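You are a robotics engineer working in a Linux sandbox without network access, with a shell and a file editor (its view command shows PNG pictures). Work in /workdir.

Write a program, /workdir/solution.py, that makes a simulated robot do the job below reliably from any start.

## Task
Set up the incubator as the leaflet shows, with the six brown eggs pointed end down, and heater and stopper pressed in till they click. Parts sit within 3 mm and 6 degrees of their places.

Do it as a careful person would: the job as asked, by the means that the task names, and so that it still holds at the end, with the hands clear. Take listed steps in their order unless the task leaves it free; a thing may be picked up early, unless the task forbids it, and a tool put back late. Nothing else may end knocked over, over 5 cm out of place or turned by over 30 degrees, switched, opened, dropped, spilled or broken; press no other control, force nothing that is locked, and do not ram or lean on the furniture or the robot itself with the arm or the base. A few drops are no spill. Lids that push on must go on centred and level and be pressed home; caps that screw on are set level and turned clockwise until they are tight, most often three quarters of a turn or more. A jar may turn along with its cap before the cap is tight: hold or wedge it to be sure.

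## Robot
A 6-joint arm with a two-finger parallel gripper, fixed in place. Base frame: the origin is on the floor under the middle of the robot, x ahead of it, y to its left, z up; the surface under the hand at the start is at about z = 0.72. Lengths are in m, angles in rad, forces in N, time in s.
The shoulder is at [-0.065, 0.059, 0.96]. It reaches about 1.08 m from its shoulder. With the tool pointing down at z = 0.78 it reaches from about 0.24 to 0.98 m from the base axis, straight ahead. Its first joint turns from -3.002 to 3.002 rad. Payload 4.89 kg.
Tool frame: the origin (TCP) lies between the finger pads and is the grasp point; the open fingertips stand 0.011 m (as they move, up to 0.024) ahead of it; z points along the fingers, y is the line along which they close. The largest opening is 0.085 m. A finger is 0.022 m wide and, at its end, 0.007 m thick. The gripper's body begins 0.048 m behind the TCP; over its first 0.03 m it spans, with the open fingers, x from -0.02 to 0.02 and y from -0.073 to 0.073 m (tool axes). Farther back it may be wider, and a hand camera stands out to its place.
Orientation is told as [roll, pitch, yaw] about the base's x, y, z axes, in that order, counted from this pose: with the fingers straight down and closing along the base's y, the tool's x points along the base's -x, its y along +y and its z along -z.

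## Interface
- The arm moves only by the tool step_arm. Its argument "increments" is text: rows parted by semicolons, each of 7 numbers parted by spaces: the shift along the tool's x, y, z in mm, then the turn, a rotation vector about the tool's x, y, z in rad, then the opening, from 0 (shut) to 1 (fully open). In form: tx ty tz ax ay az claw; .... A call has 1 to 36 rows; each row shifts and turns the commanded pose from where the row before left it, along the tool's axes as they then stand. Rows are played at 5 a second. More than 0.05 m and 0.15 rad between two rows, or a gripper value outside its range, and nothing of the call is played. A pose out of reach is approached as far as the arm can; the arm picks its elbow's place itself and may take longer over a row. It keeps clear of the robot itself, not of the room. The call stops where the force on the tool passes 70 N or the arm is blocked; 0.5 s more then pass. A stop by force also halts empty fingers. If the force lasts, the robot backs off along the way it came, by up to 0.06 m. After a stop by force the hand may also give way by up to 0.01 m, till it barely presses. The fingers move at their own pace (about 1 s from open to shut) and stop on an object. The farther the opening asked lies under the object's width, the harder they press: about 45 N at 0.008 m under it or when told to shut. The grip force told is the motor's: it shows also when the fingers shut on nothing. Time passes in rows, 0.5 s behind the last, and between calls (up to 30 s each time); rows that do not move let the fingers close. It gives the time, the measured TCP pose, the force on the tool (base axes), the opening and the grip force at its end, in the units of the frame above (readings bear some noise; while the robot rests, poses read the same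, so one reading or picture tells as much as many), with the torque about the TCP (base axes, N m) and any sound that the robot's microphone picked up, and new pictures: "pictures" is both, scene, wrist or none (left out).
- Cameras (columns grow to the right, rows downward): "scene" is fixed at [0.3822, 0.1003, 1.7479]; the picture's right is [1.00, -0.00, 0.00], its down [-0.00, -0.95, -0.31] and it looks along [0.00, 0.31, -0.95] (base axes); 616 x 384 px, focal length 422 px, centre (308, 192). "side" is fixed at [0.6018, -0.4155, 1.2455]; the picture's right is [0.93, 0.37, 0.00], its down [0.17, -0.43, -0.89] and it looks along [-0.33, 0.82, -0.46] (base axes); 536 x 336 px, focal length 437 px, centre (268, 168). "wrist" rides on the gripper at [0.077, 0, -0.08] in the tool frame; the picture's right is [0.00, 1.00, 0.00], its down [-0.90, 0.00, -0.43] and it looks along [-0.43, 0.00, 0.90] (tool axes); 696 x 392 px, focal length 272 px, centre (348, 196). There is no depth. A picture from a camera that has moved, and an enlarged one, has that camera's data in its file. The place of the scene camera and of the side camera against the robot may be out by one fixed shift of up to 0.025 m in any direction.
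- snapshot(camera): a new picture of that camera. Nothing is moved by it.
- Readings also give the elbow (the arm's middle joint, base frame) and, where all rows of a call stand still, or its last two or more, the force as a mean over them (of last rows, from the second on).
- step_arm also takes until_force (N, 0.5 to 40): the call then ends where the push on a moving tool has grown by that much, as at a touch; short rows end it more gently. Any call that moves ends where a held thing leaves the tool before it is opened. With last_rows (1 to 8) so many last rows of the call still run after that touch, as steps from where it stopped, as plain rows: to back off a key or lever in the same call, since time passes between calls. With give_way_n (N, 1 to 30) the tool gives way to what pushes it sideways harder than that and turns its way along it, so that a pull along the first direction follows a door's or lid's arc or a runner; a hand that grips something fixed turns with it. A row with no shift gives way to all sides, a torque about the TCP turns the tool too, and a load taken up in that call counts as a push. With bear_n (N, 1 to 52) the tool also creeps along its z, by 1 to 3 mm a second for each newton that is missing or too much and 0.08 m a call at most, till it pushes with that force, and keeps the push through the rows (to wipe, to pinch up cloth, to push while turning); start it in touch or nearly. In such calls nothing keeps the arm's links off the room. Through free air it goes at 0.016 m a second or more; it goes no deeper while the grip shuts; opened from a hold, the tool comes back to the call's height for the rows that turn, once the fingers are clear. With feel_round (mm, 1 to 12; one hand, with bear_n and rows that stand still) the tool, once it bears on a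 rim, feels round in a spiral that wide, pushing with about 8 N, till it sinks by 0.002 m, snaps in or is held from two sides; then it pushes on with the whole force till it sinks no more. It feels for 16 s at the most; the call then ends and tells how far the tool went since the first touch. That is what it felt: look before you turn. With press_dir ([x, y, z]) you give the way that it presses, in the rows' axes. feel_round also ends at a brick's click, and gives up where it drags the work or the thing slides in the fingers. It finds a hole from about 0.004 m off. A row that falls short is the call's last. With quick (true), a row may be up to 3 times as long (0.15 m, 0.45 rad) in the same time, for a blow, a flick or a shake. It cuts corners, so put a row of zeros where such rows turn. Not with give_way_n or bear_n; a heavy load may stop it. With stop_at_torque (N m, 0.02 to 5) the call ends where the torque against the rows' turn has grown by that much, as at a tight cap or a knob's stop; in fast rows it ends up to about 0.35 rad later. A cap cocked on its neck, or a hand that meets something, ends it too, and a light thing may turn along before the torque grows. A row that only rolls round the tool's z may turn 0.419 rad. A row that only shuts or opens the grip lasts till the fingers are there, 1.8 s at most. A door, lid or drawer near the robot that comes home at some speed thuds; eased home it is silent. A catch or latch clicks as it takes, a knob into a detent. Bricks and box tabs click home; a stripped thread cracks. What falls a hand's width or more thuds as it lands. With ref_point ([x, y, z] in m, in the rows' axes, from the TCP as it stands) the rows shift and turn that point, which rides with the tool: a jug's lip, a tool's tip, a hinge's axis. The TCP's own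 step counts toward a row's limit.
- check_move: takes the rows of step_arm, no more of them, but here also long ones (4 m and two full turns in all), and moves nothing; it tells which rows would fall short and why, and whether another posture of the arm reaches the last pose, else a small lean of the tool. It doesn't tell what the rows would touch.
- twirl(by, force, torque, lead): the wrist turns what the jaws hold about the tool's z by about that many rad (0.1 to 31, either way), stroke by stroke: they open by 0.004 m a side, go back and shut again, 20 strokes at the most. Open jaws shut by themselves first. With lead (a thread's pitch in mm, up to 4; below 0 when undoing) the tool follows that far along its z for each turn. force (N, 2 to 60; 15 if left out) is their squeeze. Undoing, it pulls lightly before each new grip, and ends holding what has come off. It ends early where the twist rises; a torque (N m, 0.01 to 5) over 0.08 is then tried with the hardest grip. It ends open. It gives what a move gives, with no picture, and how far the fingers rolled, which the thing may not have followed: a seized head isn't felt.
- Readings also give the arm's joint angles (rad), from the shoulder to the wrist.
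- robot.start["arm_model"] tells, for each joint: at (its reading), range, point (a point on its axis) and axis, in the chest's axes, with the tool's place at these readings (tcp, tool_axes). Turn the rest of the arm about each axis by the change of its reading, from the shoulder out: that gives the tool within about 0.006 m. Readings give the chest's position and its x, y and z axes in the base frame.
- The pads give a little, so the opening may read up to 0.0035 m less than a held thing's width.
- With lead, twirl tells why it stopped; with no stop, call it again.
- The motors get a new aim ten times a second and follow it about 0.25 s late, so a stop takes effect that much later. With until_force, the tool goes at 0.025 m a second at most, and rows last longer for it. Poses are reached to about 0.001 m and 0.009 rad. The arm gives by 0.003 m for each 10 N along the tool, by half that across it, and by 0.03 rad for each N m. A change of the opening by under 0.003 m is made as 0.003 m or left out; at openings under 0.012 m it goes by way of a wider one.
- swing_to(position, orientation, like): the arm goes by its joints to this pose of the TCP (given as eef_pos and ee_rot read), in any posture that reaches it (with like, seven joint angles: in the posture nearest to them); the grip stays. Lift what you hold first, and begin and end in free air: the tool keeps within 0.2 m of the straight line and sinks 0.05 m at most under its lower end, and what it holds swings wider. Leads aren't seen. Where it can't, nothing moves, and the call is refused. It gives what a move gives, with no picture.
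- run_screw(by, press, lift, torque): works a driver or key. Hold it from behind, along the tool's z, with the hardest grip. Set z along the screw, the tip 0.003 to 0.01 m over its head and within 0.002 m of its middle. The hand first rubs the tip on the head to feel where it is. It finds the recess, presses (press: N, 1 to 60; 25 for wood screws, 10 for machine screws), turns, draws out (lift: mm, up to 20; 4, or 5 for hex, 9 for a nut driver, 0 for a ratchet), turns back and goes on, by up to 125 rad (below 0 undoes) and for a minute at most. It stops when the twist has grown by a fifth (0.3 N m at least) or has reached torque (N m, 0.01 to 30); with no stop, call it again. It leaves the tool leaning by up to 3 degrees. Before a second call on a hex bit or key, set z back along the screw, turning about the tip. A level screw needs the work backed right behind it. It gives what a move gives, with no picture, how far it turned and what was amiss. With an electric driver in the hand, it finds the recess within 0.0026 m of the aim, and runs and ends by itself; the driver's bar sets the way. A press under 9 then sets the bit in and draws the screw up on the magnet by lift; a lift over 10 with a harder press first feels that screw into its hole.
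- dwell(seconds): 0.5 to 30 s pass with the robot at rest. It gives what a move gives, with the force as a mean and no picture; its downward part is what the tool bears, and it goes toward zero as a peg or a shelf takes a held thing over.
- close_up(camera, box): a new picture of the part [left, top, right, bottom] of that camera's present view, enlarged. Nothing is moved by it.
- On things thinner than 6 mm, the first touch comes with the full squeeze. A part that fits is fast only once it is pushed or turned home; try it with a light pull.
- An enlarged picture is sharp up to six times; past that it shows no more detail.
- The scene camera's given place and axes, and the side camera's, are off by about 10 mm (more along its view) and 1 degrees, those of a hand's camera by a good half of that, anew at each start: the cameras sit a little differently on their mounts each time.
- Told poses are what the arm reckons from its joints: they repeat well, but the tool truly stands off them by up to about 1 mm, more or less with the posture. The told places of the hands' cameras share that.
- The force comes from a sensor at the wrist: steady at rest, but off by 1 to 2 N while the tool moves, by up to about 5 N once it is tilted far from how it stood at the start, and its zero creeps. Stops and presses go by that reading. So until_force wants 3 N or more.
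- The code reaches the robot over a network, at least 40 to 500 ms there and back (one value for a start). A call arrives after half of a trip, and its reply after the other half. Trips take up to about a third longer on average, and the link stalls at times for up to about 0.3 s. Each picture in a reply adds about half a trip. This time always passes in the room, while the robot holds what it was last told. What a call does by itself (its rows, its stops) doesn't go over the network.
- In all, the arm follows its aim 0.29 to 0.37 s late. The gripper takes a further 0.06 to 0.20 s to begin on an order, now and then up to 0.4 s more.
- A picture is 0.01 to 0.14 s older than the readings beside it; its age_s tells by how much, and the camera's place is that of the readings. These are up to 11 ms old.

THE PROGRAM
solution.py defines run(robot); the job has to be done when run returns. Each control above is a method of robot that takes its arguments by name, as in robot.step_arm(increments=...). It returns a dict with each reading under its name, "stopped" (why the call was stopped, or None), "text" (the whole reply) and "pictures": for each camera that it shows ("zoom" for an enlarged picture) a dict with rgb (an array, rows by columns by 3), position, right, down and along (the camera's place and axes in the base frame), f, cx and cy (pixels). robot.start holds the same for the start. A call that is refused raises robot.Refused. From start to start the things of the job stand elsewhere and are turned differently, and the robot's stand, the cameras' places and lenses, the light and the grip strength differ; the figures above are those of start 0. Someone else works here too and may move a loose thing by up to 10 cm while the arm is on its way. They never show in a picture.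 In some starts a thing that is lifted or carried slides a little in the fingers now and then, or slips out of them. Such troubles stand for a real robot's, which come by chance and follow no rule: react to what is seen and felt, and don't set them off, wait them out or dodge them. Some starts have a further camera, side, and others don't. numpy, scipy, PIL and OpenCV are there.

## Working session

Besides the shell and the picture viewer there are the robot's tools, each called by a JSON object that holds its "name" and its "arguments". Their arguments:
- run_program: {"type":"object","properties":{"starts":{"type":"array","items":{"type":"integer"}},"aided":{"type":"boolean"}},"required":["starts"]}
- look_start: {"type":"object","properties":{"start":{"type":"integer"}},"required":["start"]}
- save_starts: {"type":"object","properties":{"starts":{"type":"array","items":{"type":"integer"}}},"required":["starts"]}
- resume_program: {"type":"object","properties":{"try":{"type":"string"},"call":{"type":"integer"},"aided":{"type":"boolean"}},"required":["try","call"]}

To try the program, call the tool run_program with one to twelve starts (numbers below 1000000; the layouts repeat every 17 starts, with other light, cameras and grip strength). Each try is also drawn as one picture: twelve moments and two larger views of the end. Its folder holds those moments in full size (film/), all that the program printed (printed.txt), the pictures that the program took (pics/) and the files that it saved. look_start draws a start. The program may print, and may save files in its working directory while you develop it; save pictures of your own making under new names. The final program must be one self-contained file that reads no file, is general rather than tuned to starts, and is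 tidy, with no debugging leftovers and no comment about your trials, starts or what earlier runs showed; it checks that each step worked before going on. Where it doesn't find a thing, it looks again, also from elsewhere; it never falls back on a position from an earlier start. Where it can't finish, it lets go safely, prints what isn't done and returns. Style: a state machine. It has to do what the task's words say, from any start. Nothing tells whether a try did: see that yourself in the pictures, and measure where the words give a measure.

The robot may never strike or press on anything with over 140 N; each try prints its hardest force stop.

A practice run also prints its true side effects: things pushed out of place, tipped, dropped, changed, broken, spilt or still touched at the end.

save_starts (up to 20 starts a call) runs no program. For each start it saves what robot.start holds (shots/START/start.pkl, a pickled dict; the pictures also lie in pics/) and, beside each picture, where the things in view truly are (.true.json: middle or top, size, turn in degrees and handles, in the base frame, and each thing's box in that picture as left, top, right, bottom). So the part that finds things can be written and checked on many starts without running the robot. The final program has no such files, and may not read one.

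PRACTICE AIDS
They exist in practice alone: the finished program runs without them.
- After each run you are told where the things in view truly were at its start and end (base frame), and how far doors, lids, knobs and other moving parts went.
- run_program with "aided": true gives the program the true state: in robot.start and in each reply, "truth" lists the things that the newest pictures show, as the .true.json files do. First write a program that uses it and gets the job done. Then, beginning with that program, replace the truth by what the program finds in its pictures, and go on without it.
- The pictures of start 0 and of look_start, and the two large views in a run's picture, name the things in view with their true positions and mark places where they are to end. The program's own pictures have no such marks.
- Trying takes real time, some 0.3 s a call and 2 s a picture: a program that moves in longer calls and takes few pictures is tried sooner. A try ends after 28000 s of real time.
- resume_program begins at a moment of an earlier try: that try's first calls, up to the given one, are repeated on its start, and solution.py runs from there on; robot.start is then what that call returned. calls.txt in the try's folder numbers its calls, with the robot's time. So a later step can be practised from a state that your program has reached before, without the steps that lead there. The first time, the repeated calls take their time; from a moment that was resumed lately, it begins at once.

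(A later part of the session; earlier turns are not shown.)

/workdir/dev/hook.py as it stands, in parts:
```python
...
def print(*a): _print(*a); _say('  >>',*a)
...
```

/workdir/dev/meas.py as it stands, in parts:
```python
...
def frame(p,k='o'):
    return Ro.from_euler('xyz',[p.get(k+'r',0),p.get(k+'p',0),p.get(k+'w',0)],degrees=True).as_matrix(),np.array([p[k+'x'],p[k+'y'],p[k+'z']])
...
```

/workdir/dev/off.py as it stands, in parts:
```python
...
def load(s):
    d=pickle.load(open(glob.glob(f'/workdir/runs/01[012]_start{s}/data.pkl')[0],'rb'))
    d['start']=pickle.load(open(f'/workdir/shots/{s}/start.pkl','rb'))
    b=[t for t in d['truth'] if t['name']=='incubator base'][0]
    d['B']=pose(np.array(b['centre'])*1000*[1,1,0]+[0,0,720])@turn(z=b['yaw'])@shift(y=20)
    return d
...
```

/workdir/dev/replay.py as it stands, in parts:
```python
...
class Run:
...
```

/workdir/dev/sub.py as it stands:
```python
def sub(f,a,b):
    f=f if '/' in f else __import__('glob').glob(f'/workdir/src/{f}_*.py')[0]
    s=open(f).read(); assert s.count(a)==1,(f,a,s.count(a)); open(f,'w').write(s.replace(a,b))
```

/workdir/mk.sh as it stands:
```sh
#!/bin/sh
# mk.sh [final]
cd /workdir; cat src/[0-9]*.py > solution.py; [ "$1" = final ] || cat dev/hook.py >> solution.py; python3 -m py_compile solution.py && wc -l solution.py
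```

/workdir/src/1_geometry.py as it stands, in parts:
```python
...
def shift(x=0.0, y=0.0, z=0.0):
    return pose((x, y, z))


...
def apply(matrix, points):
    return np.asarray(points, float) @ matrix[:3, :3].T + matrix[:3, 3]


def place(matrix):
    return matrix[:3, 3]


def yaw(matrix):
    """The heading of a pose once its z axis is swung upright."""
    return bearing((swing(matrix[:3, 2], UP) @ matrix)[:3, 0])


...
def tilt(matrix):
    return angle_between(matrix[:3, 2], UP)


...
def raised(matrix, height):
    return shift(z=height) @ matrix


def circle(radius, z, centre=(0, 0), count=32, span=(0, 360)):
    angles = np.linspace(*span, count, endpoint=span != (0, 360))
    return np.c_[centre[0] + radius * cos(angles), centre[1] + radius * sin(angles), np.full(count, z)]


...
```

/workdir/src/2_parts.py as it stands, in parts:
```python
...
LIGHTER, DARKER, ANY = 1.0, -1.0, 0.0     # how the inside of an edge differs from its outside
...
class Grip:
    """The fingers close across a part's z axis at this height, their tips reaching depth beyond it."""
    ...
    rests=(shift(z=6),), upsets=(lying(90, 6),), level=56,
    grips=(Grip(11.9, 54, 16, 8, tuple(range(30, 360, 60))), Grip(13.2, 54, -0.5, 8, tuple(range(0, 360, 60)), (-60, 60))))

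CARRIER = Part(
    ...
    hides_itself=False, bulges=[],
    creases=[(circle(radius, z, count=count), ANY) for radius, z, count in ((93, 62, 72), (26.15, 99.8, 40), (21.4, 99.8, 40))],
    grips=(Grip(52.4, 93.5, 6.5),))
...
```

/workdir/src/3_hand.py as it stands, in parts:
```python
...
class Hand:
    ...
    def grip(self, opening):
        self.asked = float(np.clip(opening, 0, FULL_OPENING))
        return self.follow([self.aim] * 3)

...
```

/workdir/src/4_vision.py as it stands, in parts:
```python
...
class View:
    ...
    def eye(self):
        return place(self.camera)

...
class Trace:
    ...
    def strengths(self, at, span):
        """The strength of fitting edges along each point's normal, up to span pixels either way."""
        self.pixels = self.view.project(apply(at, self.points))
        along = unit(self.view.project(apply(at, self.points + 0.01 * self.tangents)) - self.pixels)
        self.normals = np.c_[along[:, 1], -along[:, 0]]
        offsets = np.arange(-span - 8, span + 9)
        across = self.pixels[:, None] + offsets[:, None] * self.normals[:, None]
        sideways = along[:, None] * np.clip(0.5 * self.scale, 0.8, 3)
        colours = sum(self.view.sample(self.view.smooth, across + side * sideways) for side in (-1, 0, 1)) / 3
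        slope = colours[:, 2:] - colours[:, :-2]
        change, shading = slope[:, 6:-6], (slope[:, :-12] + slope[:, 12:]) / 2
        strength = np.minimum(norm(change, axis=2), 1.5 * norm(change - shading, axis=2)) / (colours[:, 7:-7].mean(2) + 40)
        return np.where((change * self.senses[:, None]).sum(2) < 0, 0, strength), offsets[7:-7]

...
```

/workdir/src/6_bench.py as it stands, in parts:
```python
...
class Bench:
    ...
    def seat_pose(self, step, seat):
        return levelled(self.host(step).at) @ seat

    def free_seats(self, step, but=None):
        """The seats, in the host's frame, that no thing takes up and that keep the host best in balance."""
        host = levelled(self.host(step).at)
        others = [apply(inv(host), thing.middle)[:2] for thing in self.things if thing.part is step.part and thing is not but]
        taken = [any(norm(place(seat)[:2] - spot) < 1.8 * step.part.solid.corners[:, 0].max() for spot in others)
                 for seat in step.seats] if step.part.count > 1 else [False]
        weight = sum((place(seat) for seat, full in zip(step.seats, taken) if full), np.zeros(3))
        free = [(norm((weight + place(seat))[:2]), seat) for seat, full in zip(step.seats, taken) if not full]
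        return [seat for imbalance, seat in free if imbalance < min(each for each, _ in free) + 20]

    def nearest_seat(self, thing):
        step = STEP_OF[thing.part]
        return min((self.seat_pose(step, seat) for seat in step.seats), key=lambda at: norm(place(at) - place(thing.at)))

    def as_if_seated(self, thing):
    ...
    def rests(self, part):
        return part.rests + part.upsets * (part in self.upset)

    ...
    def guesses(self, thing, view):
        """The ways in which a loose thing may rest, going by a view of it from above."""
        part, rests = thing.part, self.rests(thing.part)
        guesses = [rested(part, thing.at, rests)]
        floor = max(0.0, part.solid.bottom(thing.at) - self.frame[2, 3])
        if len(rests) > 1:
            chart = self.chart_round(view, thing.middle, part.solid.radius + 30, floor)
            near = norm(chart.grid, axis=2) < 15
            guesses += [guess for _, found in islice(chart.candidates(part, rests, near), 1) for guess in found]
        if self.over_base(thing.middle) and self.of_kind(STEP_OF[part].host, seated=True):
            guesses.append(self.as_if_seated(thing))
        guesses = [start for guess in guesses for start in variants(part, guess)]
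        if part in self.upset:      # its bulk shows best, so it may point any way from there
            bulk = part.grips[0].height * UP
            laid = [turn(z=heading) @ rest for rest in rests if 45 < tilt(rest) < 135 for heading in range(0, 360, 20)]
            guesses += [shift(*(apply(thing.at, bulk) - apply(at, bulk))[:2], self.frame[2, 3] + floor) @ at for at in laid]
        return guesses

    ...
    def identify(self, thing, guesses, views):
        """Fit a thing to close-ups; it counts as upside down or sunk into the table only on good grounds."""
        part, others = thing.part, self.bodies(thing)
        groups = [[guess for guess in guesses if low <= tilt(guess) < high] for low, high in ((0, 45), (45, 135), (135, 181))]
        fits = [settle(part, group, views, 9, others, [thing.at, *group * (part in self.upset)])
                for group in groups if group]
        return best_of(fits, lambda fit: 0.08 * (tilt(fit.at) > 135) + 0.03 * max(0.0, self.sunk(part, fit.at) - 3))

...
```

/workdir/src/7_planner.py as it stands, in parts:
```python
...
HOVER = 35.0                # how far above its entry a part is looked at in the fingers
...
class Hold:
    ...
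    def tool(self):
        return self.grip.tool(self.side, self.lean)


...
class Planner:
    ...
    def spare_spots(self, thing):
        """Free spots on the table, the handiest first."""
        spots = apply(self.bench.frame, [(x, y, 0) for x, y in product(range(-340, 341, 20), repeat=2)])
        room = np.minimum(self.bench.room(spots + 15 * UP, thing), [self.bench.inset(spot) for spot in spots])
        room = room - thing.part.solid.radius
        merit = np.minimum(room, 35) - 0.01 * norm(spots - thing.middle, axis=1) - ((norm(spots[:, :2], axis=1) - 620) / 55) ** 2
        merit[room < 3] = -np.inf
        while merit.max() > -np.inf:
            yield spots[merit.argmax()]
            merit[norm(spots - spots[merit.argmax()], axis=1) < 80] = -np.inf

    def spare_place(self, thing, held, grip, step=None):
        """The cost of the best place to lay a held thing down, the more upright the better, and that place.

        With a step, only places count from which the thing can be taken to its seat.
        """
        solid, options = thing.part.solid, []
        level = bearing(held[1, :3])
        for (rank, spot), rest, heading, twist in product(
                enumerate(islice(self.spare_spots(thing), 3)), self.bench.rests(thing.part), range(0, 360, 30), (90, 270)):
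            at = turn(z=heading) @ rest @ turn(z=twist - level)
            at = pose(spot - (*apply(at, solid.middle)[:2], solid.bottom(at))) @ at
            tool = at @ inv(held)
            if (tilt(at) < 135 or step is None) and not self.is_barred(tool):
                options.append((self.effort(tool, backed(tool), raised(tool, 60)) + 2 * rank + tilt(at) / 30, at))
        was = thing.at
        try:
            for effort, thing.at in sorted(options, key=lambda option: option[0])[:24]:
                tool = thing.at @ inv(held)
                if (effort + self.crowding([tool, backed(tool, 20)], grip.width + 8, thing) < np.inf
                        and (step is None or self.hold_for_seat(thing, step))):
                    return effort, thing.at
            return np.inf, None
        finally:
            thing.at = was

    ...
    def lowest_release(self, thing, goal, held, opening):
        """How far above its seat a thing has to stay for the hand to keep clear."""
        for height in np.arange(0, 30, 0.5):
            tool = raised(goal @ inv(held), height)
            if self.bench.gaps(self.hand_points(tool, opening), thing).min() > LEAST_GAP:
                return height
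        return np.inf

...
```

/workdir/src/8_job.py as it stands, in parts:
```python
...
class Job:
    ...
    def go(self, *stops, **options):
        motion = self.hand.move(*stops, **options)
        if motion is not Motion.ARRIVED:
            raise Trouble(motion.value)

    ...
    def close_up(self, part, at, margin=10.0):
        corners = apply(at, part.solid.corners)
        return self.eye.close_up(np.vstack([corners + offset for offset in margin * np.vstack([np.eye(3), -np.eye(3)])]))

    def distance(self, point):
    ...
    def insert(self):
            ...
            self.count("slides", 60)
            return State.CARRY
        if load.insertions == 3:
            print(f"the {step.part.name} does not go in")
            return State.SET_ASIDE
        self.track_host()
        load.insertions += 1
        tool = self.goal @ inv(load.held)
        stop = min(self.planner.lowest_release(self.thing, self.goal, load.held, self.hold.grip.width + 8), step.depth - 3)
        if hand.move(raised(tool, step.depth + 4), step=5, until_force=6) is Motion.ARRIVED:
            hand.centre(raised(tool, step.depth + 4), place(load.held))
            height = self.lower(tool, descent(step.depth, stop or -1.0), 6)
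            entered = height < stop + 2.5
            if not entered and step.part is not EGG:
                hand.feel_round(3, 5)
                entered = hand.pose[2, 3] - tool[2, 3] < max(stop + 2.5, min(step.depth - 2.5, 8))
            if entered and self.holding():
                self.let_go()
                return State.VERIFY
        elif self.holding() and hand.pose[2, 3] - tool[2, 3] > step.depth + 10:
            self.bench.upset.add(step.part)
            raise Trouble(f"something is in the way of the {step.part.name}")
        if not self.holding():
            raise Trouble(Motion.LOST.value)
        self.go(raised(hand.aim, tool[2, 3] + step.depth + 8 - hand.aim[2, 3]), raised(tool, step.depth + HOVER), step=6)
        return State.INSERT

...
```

```bash
cd /workdir && python3 - <<'E'
exec(open('dev/sub.py').read())
sub('2','''    grips=(Grip(11.9, 54, 16, 8, tuple(range(30, 360, 60))), Grip(13.2, 54, -0.5, 8, tuple(range(0, 360, 60)), (-60, 60))))''',
'''    grips=(Grip(11.9, 54, 16, 8, tuple(range(30, 360, 60))),
           Grip(13.2, 54, -0.5, 8, tuple(range(0, 360, 60)), (-60, 60))))''')
sub('2','''    creases=[(circle(radius, z, count=count), ANY) for radius, z, count in ((93, 62, 72), (26.15, 99.8, 40), (21.4, 99.8, 40))],''',
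'''    creases=[(circle(93, 62, count=72), ANY), *[(circle(radius, 99.8, count=40), ANY) for radius in (26.15, 21.4)]],''')
sub('4','''        strength = np.minimum(norm(change, axis=2), 1.5 * norm(change - shading, axis=2)) / (colours[:, 7:-7].mean(2) + 40)
''','''        brightness = colours[:, 7:-7].mean(2) + 40
        strength = np.minimum(norm(change, axis=2), 1.5 * norm(change - shading, axis=2)) / brightness
''')
sub('6','''        others = [apply(inv(host), thing.middle)[:2] for thing in self.things if thing.part is step.part and thing is not but]
''','''        others = [apply(inv(host), thing.middle)[:2] for thing in self.things
                  if thing.part is step.part and thing is not but]
''')
sub('6','''        return min((self.seat_pose(step, seat) for seat in step.seats), key=lambda at: norm(place(at) - place(thing.at)))
''','''        seats = [self.seat_pose(step, seat) for seat in step.seats]
        return min(seats, key=lambda at: norm(place(at) - place(thing.at)))
''')
sub('6','''            guesses += [shift(*(apply(thing.at, bulk) - apply(at, bulk))[:2], self.frame[2, 3] + floor) @ at for at in laid]
''','''            level = self.frame[2, 3] + floor
            guesses += [shift(*(apply(thing.at, bulk) - apply(at, bulk))[:2], level) @ at for at in laid]
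''')
sub('6','''        groups = [[guess for guess in guesses if low <= tilt(guess) < high] for low, high in ((0, 45), (45, 135), (135, 181))]
''','''        groups = [[guess for guess in guesses if low <= tilt(guess) < low + 90] for low in (-45, 45, 135)]
''')
sub('7','''        merit = np.minimum(room, 35) - 0.01 * norm(spots - thing.middle, axis=1) - ((norm(spots[:, :2], axis=1) - 620) / 55) ** 2
''','''        awkward = ((norm(spots[:, :2], axis=1) - 620) / 55) ** 2
        merit = np.minimum(room, 35) - 0.01 * norm(spots - thing.middle, axis=1) - awkward
''')
sub('7','''        for (rank, spot), rest, heading, twist in product(
                enumerate(islice(self.spare_spots(thing), 3)), self.bench.rests(thing.part), range(0, 360, 30), (90, 270)):
''','''        spots, rests = enumerate(islice(self.spare_spots(thing), 3)), self.bench.rests(thing.part)
        for (rank, spot), rest, heading, twist in product(spots, rests, range(0, 360, 30), (90, 270)):
''')
sub('8','''        return self.eye.close_up(np.vstack([corners + offset for offset in margin * np.vstack([np.eye(3), -np.eye(3)])]))
''','''        offsets = margin * np.vstack([np.eye(3), -np.eye(3)])
        return self.eye.close_up(np.vstack([corners + offset for offset in offsets]))
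''')
sub('8','''        stop = min(self.planner.lowest_release(self.thing, self.goal, load.held, self.hold.grip.width + 8), step.depth - 3)
''','''        lowest = self.planner.lowest_release(self.thing, self.goal, load.held, self.hold.grip.width + 8)
        stop = min(lowest, step.depth - 3)
''')
sub('8','''        self.go(raised(hand.aim, tool[2, 3] + step.depth + 8 - hand.aim[2, 3]), raised(tool, step.depth + HOVER), step=6)
''','''        drawn_out = raised(hand.aim, tool[2, 3] + step.depth + 8 - hand.aim[2, 3])
        self.go(drawn_out, raised(tool, step.depth + HOVER), step=6)
''')
E
./mk.sh; awk 'length>120{print FILENAME": "FNR": "length}' src/*.py; cp -r src old/src_037
```

```text
2120 solution.py
```

{"name": "run_program", "arguments": {"starts": [200,201,202,203,204,205,206,207,208], "aided": false}}

```text
start 200: the program ran to its end; ended at 958 s after 554 calls; force stops 0; side effects: none; picture: runs/037_start200/film.png
truly, at the start (base frame, m): incubator base middle [0.556, 0.483, 0.744], turned -45.0 degrees; blue water pot middle [0.416, 0.391, 0.73], turned 41.0 degrees; blue water pot middle [0.459, 0.33, 0.73], turned 40.0 degrees; stem thermometer middle [0.331, 0.44, 0.737], turned -163.0 degrees; brown egg middle [0.507, 0.27, 0.747], turned -17.0 degrees; brown egg middle [0.626, 0.337, 0.755], turned -45.0 degrees; clear dome middle [0.452, 0.695, 0.77], turned -50.0 degrees; brown egg middle [0.672, 0.291, 0.755], turned -45.0 degrees; brown egg middle [0.736, 0.169, 0.747], turned -74.0 degrees; white egg carrier middle [0.779, 0.388, 0.74], turned -50.0 degrees; brown egg middle [0.719, 0.244, 0.755], turned -45.0 degrees; black drive shaft middle [0.426, 0.516, 0.761], turned -45.0 degrees; brown egg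 middle [0.563, 0.225, 0.747], turned 5.0 degrees; yellow heater middle [0.317, 0.578, 0.742], turned 23.0 degrees; blue filler stopper middle [0.221, 0.564, 0.73], turned -1.0 degrees; wooden egg stand middle [0.649, 0.267, 0.732], turned -45.0 degrees
truly, at the end (base frame, m): incubator base middle [0.556, 0.484, 0.744], turned -45.0 degrees; blue water pot middle [0.537, 0.531, 0.742], turned -45.0 degrees; blue water pot middle [0.606, 0.464, 0.742], turned -45.0 degrees; stem thermometer middle [0.57, 0.499, 0.857], turned -44.0 degrees; brown egg middle [0.512, 0.483, 0.788], turned 2.0 degrees; brown egg middle [0.586, 0.556, 0.788], turned -87.0 degrees; clear dome middle [0.57, 0.499, 0.807], turned -64.0 degrees; brown egg middle [0.554, 0.44, 0.788], turned -52.0 degrees; brown egg middle [0.628, 0.514, 0.788], turned -31.0 degrees; white egg carrier middle [0.57, 0.498, 0.776], turned -45.0 degrees; brown egg middle [0.613, 0.455, 0.788], turned -5.0 degrees; black drive shaft middle [0.57, 0.498, 0.771], turned -45.0 degrees; brown egg middle [0.528, 0.54, 0.788], turned 46.0 degrees; yellow heater middle [0.57, 0.499, 0.863], turned 40.0 degrees; blue filler stopper middle [0.506, 0.39, 0.771], turned -11.0 degrees; incubator parts board middle [0.346, 0.556, 0.743], turned -45.0 degrees
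the egg carrier does not go in
the incubator is set up

start 201: the program ran to its end; ended at 664 s after 511 calls; force stops 0; side effects: none; picture: runs/037_start201/film.png
truly, at the start (base frame, m): incubator base middle [0.415, 0.483, 0.744], turned -45.0 degrees; blue water pot middle [0.157, 0.459, 0.73], turned 58.0 degrees; blue water pot middle [0.341, 0.301, 0.73], turned -75.0 degrees; stem thermometer middle [0.089, 0.538, 0.737], turned -144.0 degrees; brown egg middle [0.429, 0.202, 0.747], turned -131.0 degrees; brown egg middle [0.484, 0.337, 0.755], turned -45.0 degrees; clear dome middle [0.321, 0.703, 0.77], turned -48.0 degrees; brown egg middle [0.531, 0.291, 0.755], turned -45.0 degrees; brown egg middle [0.492, 0.151, 0.747], turned -74.0 degrees; white egg carrier middle [0.634, 0.396, 0.74], turned -43.0 degrees; brown egg middle [0.614, 0.202, 0.747], turned 147.0 degrees; black drive shaft middle [0.285, 0.515, 0.761], turned -45.0 degrees; brown egg middle [0.484, 0.244, 0.755], turned -45.0 degrees; yellow heater middle [0.182, 0.583, 0.742], turned 3.0 degrees; blue filler stopper middle [0.26, 0.39, 0.73], turned -95.0 degrees; iron hoop middle [0.062, 0.751, 0.73], turned -45.0 degrees
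truly, at the end (base frame, m): incubator base middle [0.415, 0.483, 0.744], turned -45.0 degrees; blue water pot middle [0.463, 0.463, 0.742], turned -45.0 degrees; blue water pot middle [0.395, 0.531, 0.742], turned -45.0 degrees; stem thermometer middle [0.43, 0.496, 0.857], turned -45.0 degrees; brown egg middle [0.445, 0.555, 0.788], turned -94.0 degrees; brown egg middle [0.488, 0.513, 0.788], turned 31.0 degrees; clear dome middle [0.43, 0.496, 0.807], turned -64.0 degrees; brown egg middle [0.372, 0.482, 0.788], turned 54.0 degrees; brown egg middle [0.472, 0.455, 0.788], turned -73.0 degrees; white egg carrier middle [0.43, 0.497, 0.776], turned -45.0 degrees; brown egg middle [0.414, 0.44, 0.788], turned -155.0 degrees; black drive shaft middle [0.429, 0.498, 0.771], turned -45.0 degrees; brown egg middle [0.387, 0.54, 0.788], turned -10.0 degrees; yellow heater middle [0.43, 0.496, 0.863], turned -63.0 degrees; blue filler stopper middle [0.364, 0.39, 0.771], turned -96.0 degrees; incubator parts board middle [0.205, 0.556, 0.743], turned -45.0 degrees
the incubator is set up

start 202: the program ran to its end; ended at 740 s after 522 calls; force stops 0; side effects: none; picture: runs/037_start202/film.png
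truly, at the start (base frame, m): incubator base middle [0.415, 0.554, 0.744], turned -45.0 degrees; blue water pot middle [0.217, 0.47, 0.73], turned -122.0 degrees; blue water pot middle [0.308, 0.434, 0.73], turned 37.0 degrees; stem thermometer middle [0.562, 0.649, 0.737], turned 48.0 degrees; brown egg middle [0.368, 0.337, 0.747], turned -22.0 degrees; brown egg middle [0.484, 0.408, 0.755], turned -45.0 degrees; clear dome middle [0.325, 0.783, 0.77], turned -45.0 degrees; brown egg middle [0.531, 0.361, 0.755], turned -45.0 degrees; brown egg middle [0.499, 0.201, 0.747], turned 166.0 degrees; white egg carrier middle [0.648, 0.45, 0.74], turned -40.0 degrees; brown egg middle [0.628, 0.266, 0.747], turned 6.0 degrees; black drive shaft middle [0.285, 0.586, 0.761], turned -45.0 degrees; brown egg middle [0.424, 0.281, 0.747], turned -84.0 degrees; yellow heater middle [0.185, 0.605, 0.742], turned -121.0 degrees; blue filler stopper middle [0.227, 0.653, 0.736], turned 20.0 degrees; incubator parts board middle [0.205, 0.627, 0.743], turned -45.0 degrees
truly, at the end (base frame, m): incubator base middle [0.415, 0.554, 0.744], turned -45.0 degrees; blue water pot middle [0.395, 0.602, 0.742], turned -45.0 degrees; blue water pot middle [0.463, 0.533, 0.742], turned -45.0 degrees; stem thermometer middle [0.429, 0.568, 0.857], turned -45.0 degrees; brown egg middle [0.472, 0.526, 0.788], turned -6.0 degrees; brown egg middle [0.445, 0.627, 0.788], turned -91.0 degrees; clear dome middle [0.429, 0.568, 0.807], turned -70.0 degrees; brown egg middle [0.414, 0.511, 0.788], turned -64.0 degrees; brown egg middle [0.372, 0.554, 0.788], turned -153.0 degrees; white egg carrier middle [0.43, 0.569, 0.776], turned 15.0 degrees; brown egg middle [0.488, 0.584, 0.788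], turned 48.0 degrees; black drive shaft middle [0.429, 0.568, 0.771], turned -45.0 degrees; brown egg middle [0.387, 0.611, 0.788], turned -38.0 degrees; yellow heater middle [0.429, 0.568, 0.863], turned -139.0 degrees; blue filler stopper middle [0.364, 0.46, 0.771], turned -12.0 degrees; incubator parts board middle [0.205, 0.627, 0.743], turned -45.0 degrees
the incubator is set up

start 203: the program ran to its end; ended at 716 s after 523 calls; force stops 0; side effects: none; picture: runs/037_start203/film.png
truly, at the start (base frame, m): incubator base middle [0.423, 0.483, 0.744], turned -45.0 degrees; blue water pot middle [0.267, 0.393, 0.73], turned 43.0 degrees; blue water pot middle [0.322, 0.34, 0.73], turned 42.0 degrees; stem thermometer middle [0.19, 0.448, 0.737], turned -174.0 degrees; brown egg middle [0.384, 0.25, 0.747], turned 39.0 degrees; brown egg middle [0.484, 0.337, 0.755], turned -45.0 degrees; clear dome middle [0.336, 0.706, 0.77], turned -51.0 degrees; brown egg middle [0.531, 0.291, 0.755], turned -45.0 degrees; brown egg middle [0.535, 0.103, 0.747], turned 38.0 degrees; white egg carrier middle [0.656, 0.389, 0.74], turned -61.0 degrees; brown egg middle [0.578, 0.244, 0.755], turned -45.0 degrees; black drive shaft middle [0.285, 0.517, 0.761], turned -48.0 degrees; brown egg middle [0.484, 0.244, 0.755], turned -45.0 degrees; yellow heater middle [0.133, 0.539, 0.739], turned 122.0 degrees; blue filler stopper middle [0.113, 0.602, 0.736], turned 11.0 degrees; incubator parts board middle [0.207, 0.562, 0.743], turned -48.0 degrees
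truly, at the end (base frame, m): incubator base middle [0.424, 0.483, 0.744], turned -45.0 degrees; blue water pot middle [0.472, 0.462, 0.742], turned -45.0 degrees; blue water pot middle [0.404, 0.532, 0.742], turned -45.0 degrees; stem thermometer middle [0.438, 0.497, 0.857], turned -45.0 degrees; brown egg middle [0.421, 0.44, 0.788], turned 72.0 degrees; brown egg middle [0.38, 0.483, 0.788], turned 43.0 degrees; clear dome middle [0.439, 0.497, 0.807], turned -62.0 degrees; brown egg middle [0.496, 0.512, 0.788], turned 62.0 degrees; brown egg middle [0.454, 0.555, 0.788], turned 95.0 degrees; white egg carrier middle [0.438, 0.498, 0.776], turned -46.0 degrees; brown egg middle [0.48, 0.455, 0.788], turned -47.0 degrees; black drive shaft middle [0.438, 0.497, 0.771], turned -46.0 degrees; brown egg middle [0.396, 0.541, 0.788], turned -37.0 degrees; yellow heater middle [0.439, 0.497, 0.863], turned 89.0 degrees; blue filler stopper middle [0.372, 0.39, 0.771], turned -19.0 degrees; incubator parts board middle [0.207, 0.562, 0.743], turned -48.0 degrees
the incubator is set up

start 204: the program ran to its end; ended at 733 s after 536 calls; force stops 0; side effects: none; picture: runs/037_start204/film.png
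truly, at the start (base frame, m): incubator base middle [0.38, 0.448, 0.744], turned -45.0 degrees; blue water pot middle [0.257, 0.331, 0.73], turned 159.0 degrees; blue water pot middle [0.469, 0.581, 0.73], turned -123.0 degrees; stem thermometer middle [0.159, 0.398, 0.737], turned 11.0 degrees; brown egg middle [0.34, 0.208, 0.747], turned 118.0 degrees; brown egg middle [0.449, 0.302, 0.755], turned -45.0 degrees; clear dome middle [0.283, 0.665, 0.77], turned -45.0 degrees; brown egg middle [0.496, 0.255, 0.755], turned -45.0 degrees; brown egg middle [0.519, 0.09, 0.747], turned 28.0 degrees; white egg carrier middle [0.604, 0.358, 0.74], turned -46.0 degrees; brown egg middle [0.542, 0.209, 0.755], turned -45.0 degrees; black drive shaft middle [0.25, 0.48, 0.761], turned -45.0 degrees; brown egg middle [0.449, 0.209, 0.755], turned -45.0 degrees; yellow heater middle [0.1, 0.493, 0.739], turned -11.0 degrees; blue filler stopper middle [0.318, 0.266, 0.73], turned -126.0 degrees; wooden egg stand middle [0.472, 0.232, 0.732], turned -45.0 degrees
truly, at the end (base frame, m): incubator base middle [0.38, 0.448, 0.744], turned -45.0 degrees; blue water pot middle [0.427, 0.427, 0.742], turned 135.0 degrees; blue water pot middle [0.36, 0.496, 0.742], turned -45.0 degrees; stem thermometer middle [0.395, 0.463, 0.857], turned -45.0 degrees; brown egg middle [0.378, 0.405, 0.788], turned 144.0 degrees; brown egg middle [0.336, 0.448, 0.788], turned 30.0 degrees; clear dome middle [0.394, 0.463, 0.807], turned -62.0 degrees; brown egg middle [0.452, 0.478, 0.788], turned 61.0 degrees; brown egg middle [0.41, 0.52, 0.788], turned 78.0 degrees; white egg carrier middle [0.394, 0.463, 0.776], turned -45.0 degrees; brown egg middle [0.436, 0.421, 0.788], turned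 -26.0 degrees; black drive shaft middle [0.394, 0.462, 0.771], turned -45.0 degrees; brown egg middle [0.352, 0.505, 0.788], turned -55.0 degrees; yellow heater middle [0.394, 0.463, 0.863], turned -50.0 degrees; blue filler stopper middle [0.329, 0.354, 0.771], turned -99.0 degrees; incubator parts board middle [0.17, 0.52, 0.743], turned -45.0 degrees
the incubator is set up

start 205: the program ran to its end; ended at 765 s after 537 calls; force stops 0; side effects: none; picture: runs/037_start205/film.png
truly, at the start (base frame, m): incubator base middle [0.556, 0.412, 0.744], turned -45.0 degrees; blue water pot middle [0.43, 0.293, 0.73], turned -177.0 degrees; blue water pot middle [0.496, 0.234, 0.73], turned -46.0 degrees; stem thermometer middle [0.305, 0.543, 0.743], turned -114.0 degrees; brown egg middle [0.512, 0.172, 0.747], turned -41.0 degrees; brown egg middle [0.626, 0.267, 0.755], turned -45.0 degrees; clear dome middle [0.464, 0.654, 0.77], turned 50.0 degrees; brown egg middle [0.672, 0.22, 0.755], turned -45.0 degrees; brown egg middle [0.652, 0.049, 0.747], turned -51.0 degrees; white egg carrier middle [0.802, 0.324, 0.74], turned -51.0 degrees; brown egg middle [0.747, 0.14, 0.747], turned 1.0 degrees; black drive shaft middle [0.426, 0.445, 0.761], turned -45.0 degrees; brown egg middle [0.572, 0.12, 0.74], turned -42.0 degrees; yellow heater middle [0.234, 0.48, 0.736], turned 115.0 degrees; blue filler stopper middle [0.338, 0.362, 0.73], turned 60.0 degrees; incubator parts board middle [0.346, 0.485, 0.743], turned -45.0 degrees
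truly, at the end (base frame, m): incubator base middle [0.556, 0.412, 0.744], turned -45.0 degrees; blue water pot middle [0.604, 0.393, 0.742], turned 135.0 degrees; blue water pot middle [0.537, 0.461, 0.742], turned -45.0 degrees; stem thermometer middle [0.571, 0.425, 0.857], turned -45.0 degrees; brown egg middle [0.591, 0.483, 0.788], turned -18.0 degrees; brown egg middle [0.63, 0.437, 0.788], turned 46.0 degrees; clear dome middle [0.571, 0.425, 0.807], turned 34.0 degrees; brown egg middle [0.512, 0.415, 0.788], turned 55.0 degrees; brown egg middle [0.61, 0.38, 0.788], turned -36.0 degrees; white egg carrier middle [0.571, 0.426, 0.776], turned -50.0 degrees; brown egg middle [0.531, 0.472, 0.788], turned 41.0 degrees; black drive shaft middle [0.571, 0.426, 0.771], turned -46.0 degrees; brown egg middle [0.55, 0.37, 0.788], turned 114.0 degrees; yellow heater middle [0.571, 0.425, 0.863], turned 86.0 degrees; blue filler stopper middle [0.506, 0.319, 0.771], turned 64.0 degrees; incubator parts board middle [0.346, 0.485, 0.743], turned -45.0 degrees
the egg carrier does not seem to sit well
the incubator is set up

start 206: the program ran to its end; ended at 1052 s after 631 calls; force stops 0; side effects: none; picture: runs/037_start206/film.png
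truly, at the start (base frame, m): incubator base middle [0.45, 0.377, 0.744], turned -45.0 degrees; blue water pot middle [0.3, 0.291, 0.73], turned 45.0 degrees; blue water pot middle [0.356, 0.243, 0.73], turned 55.0 degrees; stem thermometer middle [0.168, 0.421, 0.737], turned -47.0 degrees; brown egg middle [0.473, 0.185, 0.755], turned -45.0 degrees; brown egg middle [0.52, 0.231, 0.755], turned -45.0 degrees; clear dome middle [0.347, 0.579, 0.77], turned -45.0 degrees; brown egg middle [0.566, 0.185, 0.755], turned -45.0 degrees; brown egg middle [0.584, 0.043, 0.747], turned 109.0 degrees; white egg carrier middle [0.698, 0.252, 0.74], turned -42.0 degrees; brown egg middle [0.613, 0.138, 0.755], turned -45.0 degrees; black drive shaft middle [0.32, 0.409, 0.761], turned -45.0 degrees; brown egg middle [0.451, 0.106, 0.747], turned 148.0 degrees; yellow heater middle [0.162, 0.541, 0.74], turned -146.0 degrees; blue filler stopper middle [0.051, 0.502, 0.73], turned -43.0 degrees; incubator parts board middle [0.24, 0.45, 0.743], turned -45.0 degrees
truly, at the end (base frame, m): incubator base middle [0.45, 0.377, 0.744], turned -45.0 degrees; blue water pot middle [0.498, 0.357, 0.742], turned -45.0 degrees; blue water pot middle [0.43, 0.426, 0.742], turned -45.0 degrees; stem thermometer middle [0.464, 0.391, 0.857], turned -45.0 degrees; brown egg middle [0.507, 0.348, 0.788], turned 20.0 degrees; brown egg middle [0.481, 0.448, 0.788], turned -76.0 degrees; clear dome middle [0.464, 0.39, 0.807], turned -67.0 degrees; brown egg middle [0.448, 0.333, 0.788], turned -62.0 degrees; brown egg middle [0.523, 0.405, 0.788], turned -176.0 degrees; white egg carrier middle [0.465, 0.391, 0.776], turned 14.0 degrees; brown egg middle [0.423, 0.434, 0.788],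 turned 36.0 degrees; black drive shaft middle [0.464, 0.391, 0.771], turned -46.0 degrees; brown egg middle [0.407, 0.376, 0.788], turned 176.0 degrees; yellow heater middle [0.464, 0.39, 0.863], turned 153.0 degrees; blue filler stopper middle [0.399, 0.284, 0.771], turned -78.0 degrees; incubator parts board middle [0.24, 0.45, 0.743], turned -45.0 degrees
the egg carrier does not go in
the egg carrier does not seem to sit well
grasp: the part has slipped out of the fingers
the incubator is set up

start 207: the program ran to its end; ended at 52 s after 30 calls; force stops 0; side effects: none; picture: runs/037_start207/film.png
truly, at the start (base frame, m): incubator base middle [0.438, 0.432, 0.744], turned -45.0 degrees; blue water pot middle [0.247, 0.371, 0.73], turned -124.0 degrees; blue water pot middle [0.375, 0.25, 0.73], turned -47.0 degrees; stem thermometer middle [0.206, 0.553, 0.743], turned -130.0 degrees; brown egg middle [0.482, 0.255, 0.755], turned -45.0 degrees; brown egg middle [0.528, 0.302, 0.755], turned -45.0 degrees; clear dome middle [0.348, 0.666, 0.77], turned -47.0 degrees; brown egg middle [0.575, 0.256, 0.755], turned -45.0 degrees; brown egg middle [0.551, 0.092, 0.747], turned 45.0 degrees; white egg carrier middle [0.68, 0.358, 0.74], turned -33.0 degrees; brown egg middle [0.622, 0.209, 0.755], turned -45.0 degrees; black drive shaft middle [0.32, 0.48, 0.761], turned -45.0 degrees; brown egg middle [0.529, 0.209, 0.755], turned -45.0 degrees; yellow heater middle [0.095, 0.505, 0.736], turned 63.0 degrees; blue filler stopper middle [0.235, 0.455, 0.736], turned -159.0 degrees; incubator parts board middle [0.24, 0.52, 0.743], turned -45.0 degrees
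truly, at the end (base frame, m): incubator base middle [0.438, 0.432, 0.744], turned -45.0 degrees; blue water pot middle [0.247, 0.371, 0.73], turned -124.0 degrees; blue water pot middle [0.375, 0.25, 0.73], turned -47.0 degrees; stem thermometer middle [0.206, 0.553, 0.743], turned -130.0 degrees; brown egg middle [0.482, 0.255, 0.755], turned -45.0 degrees; brown egg middle [0.528, 0.302, 0.755], turned -45.0 degrees; clear dome middle [0.348, 0.666, 0.77], turned -47.0 degrees; brown egg middle [0.575, 0.256, 0.755], turned -45.0 degrees; brown egg middle [0.551, 0.092, 0.747], turned 45.0 degrees; white egg carrier middle [0.68, 0.358, 0.74], turned -33.0 degrees; brown egg middle [0.622, 0.209, 0.755], turned -45.0 degrees; black drive shaft middle [0.32, 0.48, 0.761], turned -45.0 degrees; brown egg middle [0.529, 0.209, 0.755], turned -45.0 degrees; yellow heater middle [0.095, 0.505, 0.736], turned 63.0 degrees; blue filler stopper middle [0.235, 0.455, 0.736], turned -159.0 degrees; incubator parts board middle [0.24, 0.52, 0.743], turned -45.0 degrees
find_base: a pose was out of reach
find_base: a pose was out of reach
giving up: too many searches for the base
not done: water pot, drive shaft, egg carrier, egg, dome, heater, thermometer, stopper

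start 208: the program ran to its end; ended at 704 s after 535 calls; force stops 0; side effects: none; picture: runs/037_start208/film.png
truly, at the start (base frame, m): incubator base middle [0.521, 0.448, 0.744], turned -45.0 degrees; blue water pot middle [0.348, 0.35, 0.73], turned 47.0 degrees; blue water pot middle [0.432, 0.302, 0.73], turned -50.0 degrees; stem thermometer middle [0.288, 0.504, 0.743], turned -143.0 degrees; brown egg middle [0.501, 0.182, 0.747], turned -70.0 degrees; brown egg middle [0.59, 0.302, 0.755], turned -45.0 degrees; clear dome middle [0.412, 0.655, 0.77], turned -45.0 degrees; brown egg middle [0.637, 0.255, 0.755], turned -45.0 degrees; brown egg middle [0.636, 0.091, 0.747], turned 49.0 degrees; white egg carrier middle [0.739, 0.357, 0.74], turned -45.0 degrees; brown egg middle [0.789, 0.226, 0.747], turned -159.0 degrees; black drive shaft middle [0.391, 0.48, 0.761], turned -45.0 degrees; brown egg middle [0.573, 0.128, 0.747], turned -158.0 degrees; yellow heater middle [0.255, 0.588, 0.742], turned 91.0 degrees; blue filler stopper middle [0.193, 0.511, 0.73], turned 24.0 degrees; incubator parts board middle [0.311, 0.52, 0.743], turned -45.0 degrees
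truly, at the end (base frame, m): incubator base middle [0.521, 0.448, 0.744], turned -45.0 degrees; blue water pot middle [0.569, 0.428, 0.742], turned -45.0 degrees; blue water pot middle [0.502, 0.496, 0.742], turned -45.0 degrees; stem thermometer middle [0.534, 0.46, 0.857], turned -45.0 degrees; brown egg middle [0.593, 0.478, 0.788], turned -46.0 degrees; brown egg middle [0.55, 0.52, 0.788], turned -78.0 degrees; clear dome middle [0.535, 0.461, 0.807], turned -71.0 degrees; brown egg middle [0.52, 0.404, 0.788], turned -60.0 degrees; brown egg middle [0.578, 0.42, 0.788], turned 96.0 degrees; white egg carrier middle [0.535, 0.462, 0.776], turned -44.0 degrees; brown egg middle [0.477, 0.445, 0.788], turned -127.0 degrees; black drive shaft middle [0.535, 0.461, 0.771], turned -45.0 degrees; brown egg middle [0.492, 0.504, 0.788], turned -84.0 degrees; yellow heater middle [0.535, 0.461, 0.863], turned 57.0 degrees; blue filler stopper middle [0.47, 0.354, 0.771], turned 14.0 degrees; incubator parts board middle [0.311, 0.521, 0.743], turned -45.0 degrees
the incubator is set up
```

```bash
cd /workdir; cat runs/037_start207/log.txt | cut -c1-200; ls runs/037_start207 runs/037_start207/pics; python3 - <<'E'
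exec(open('dev/replay.py').read().split("if __name__")[0])
r=Run('037_start207')
for i,f in enumerate(r.log): print(i,f['state'],f['part'],round(f['support'],2),place(f['at']).round(1),round(yaw(f['at']),1),f['views'])
E
```

```text
FIND_BASE call0 t0  w85.2/0 
FIND_BASE call5 t3  w85.2/0 
FIND_BASE call11 t12  w85.2/0 
FIND_BASE call17 t26  w85.2/0 
FIND_BASE call23 t40  w85.2/0 
   call24 t45 {} pos [ 200.4  351.7 1013. ] F [1.0, -0.2, 0.8] w85.2/0 out of reach, approached as far as the arm can: row 8 (row 8: the arm would meet the robot's body; short by 0.033 m and 0.07 rad)
  >> find_base: a pose was out of reach
RECOVER call24 t45  w85.2/0 
   call26 t48 {} pos [ 200.2  351.7 1017.6] F [1.0, -1.1, -0.3] w85.2/0 out of reach, approached as far as the arm can: row 2 (row 2: the arm would meet the robot's body; short by 0.008 m and 0.0 rad)
FIND_BASE call26 t48  w85.2/0 
   call27 t48 {} pos [ 200.2  351.7 1017.5] F [1.2, -1.0, -0.3] w85.2/0 out of reach, approached as far as the arm can: row 1 (row 1: the arm would meet the robot's body; short by 0.037 m and 0.122 ra
  >> find_base: a pose was out of reach
RECOVER call27 t48  w85.2/0 
   call29 t51 {} pos [ 200.2  351.7 1017.5] F [1.3, -0.9, -0.5] w85.2/0 out of reach, approached as far as the arm can: row 1 (row 1: the arm would meet the robot's body; short by 0.008 m and 0.0 rad)
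FIND_BASE call29 t51  w85.2/0 
  >> giving up: too many searches for the base
ABANDON call29 t51  w85.2/0 
   call30 t52 {} pos [ 200.2  351.7 1017.5] F [1.1, -0.9, -0.3] w85.2/0 out of reach, approached as far as the arm can: row 1 (row 1: the arm would meet the robot's body; short by 0.014 m and 0.0 rad)
  >> not done: water pot, drive shaft, egg carrier, egg, dome, heater, thermometer, stopper
runs/037_start207:
calls.txt
film
film.png
fits.pkl
log.txt
pics
printed.txt
solution.py

runs/037_start207/pics:
000_scene.json
000_scene.png
000_side.json
000_side.png
000_wrist.json
000_wrist.png
001_scene.json
001_scene.png
002_wrist.json
002_wrist.png
005_wrist.json
005_wrist.png
008_scene.json
008_scene.png
009_wrist.json
009_wrist.png
012_wrist.json
012_wrist.png
015_scene.json
015_scene.png
016_wrist.json
016_wrist.png
020_wrist.json
020_wrist.png
023_scene.json
023_scene.png
024_wrist.json
024_wrist.png
028_wrist.json
028_wrist.png
0 find_base base 0.3 [443.1 452.3 713.4] -42.8 [0]
1 find_base base 0.28 [444.2 448.  719.6] -42.0 [1]
2 find_base base 0.26 [443.6 451.4 714. ] -42.3 [2]
3 find_base base 0.29 [442.8 452.1 714.1] -42.6 [3]
```

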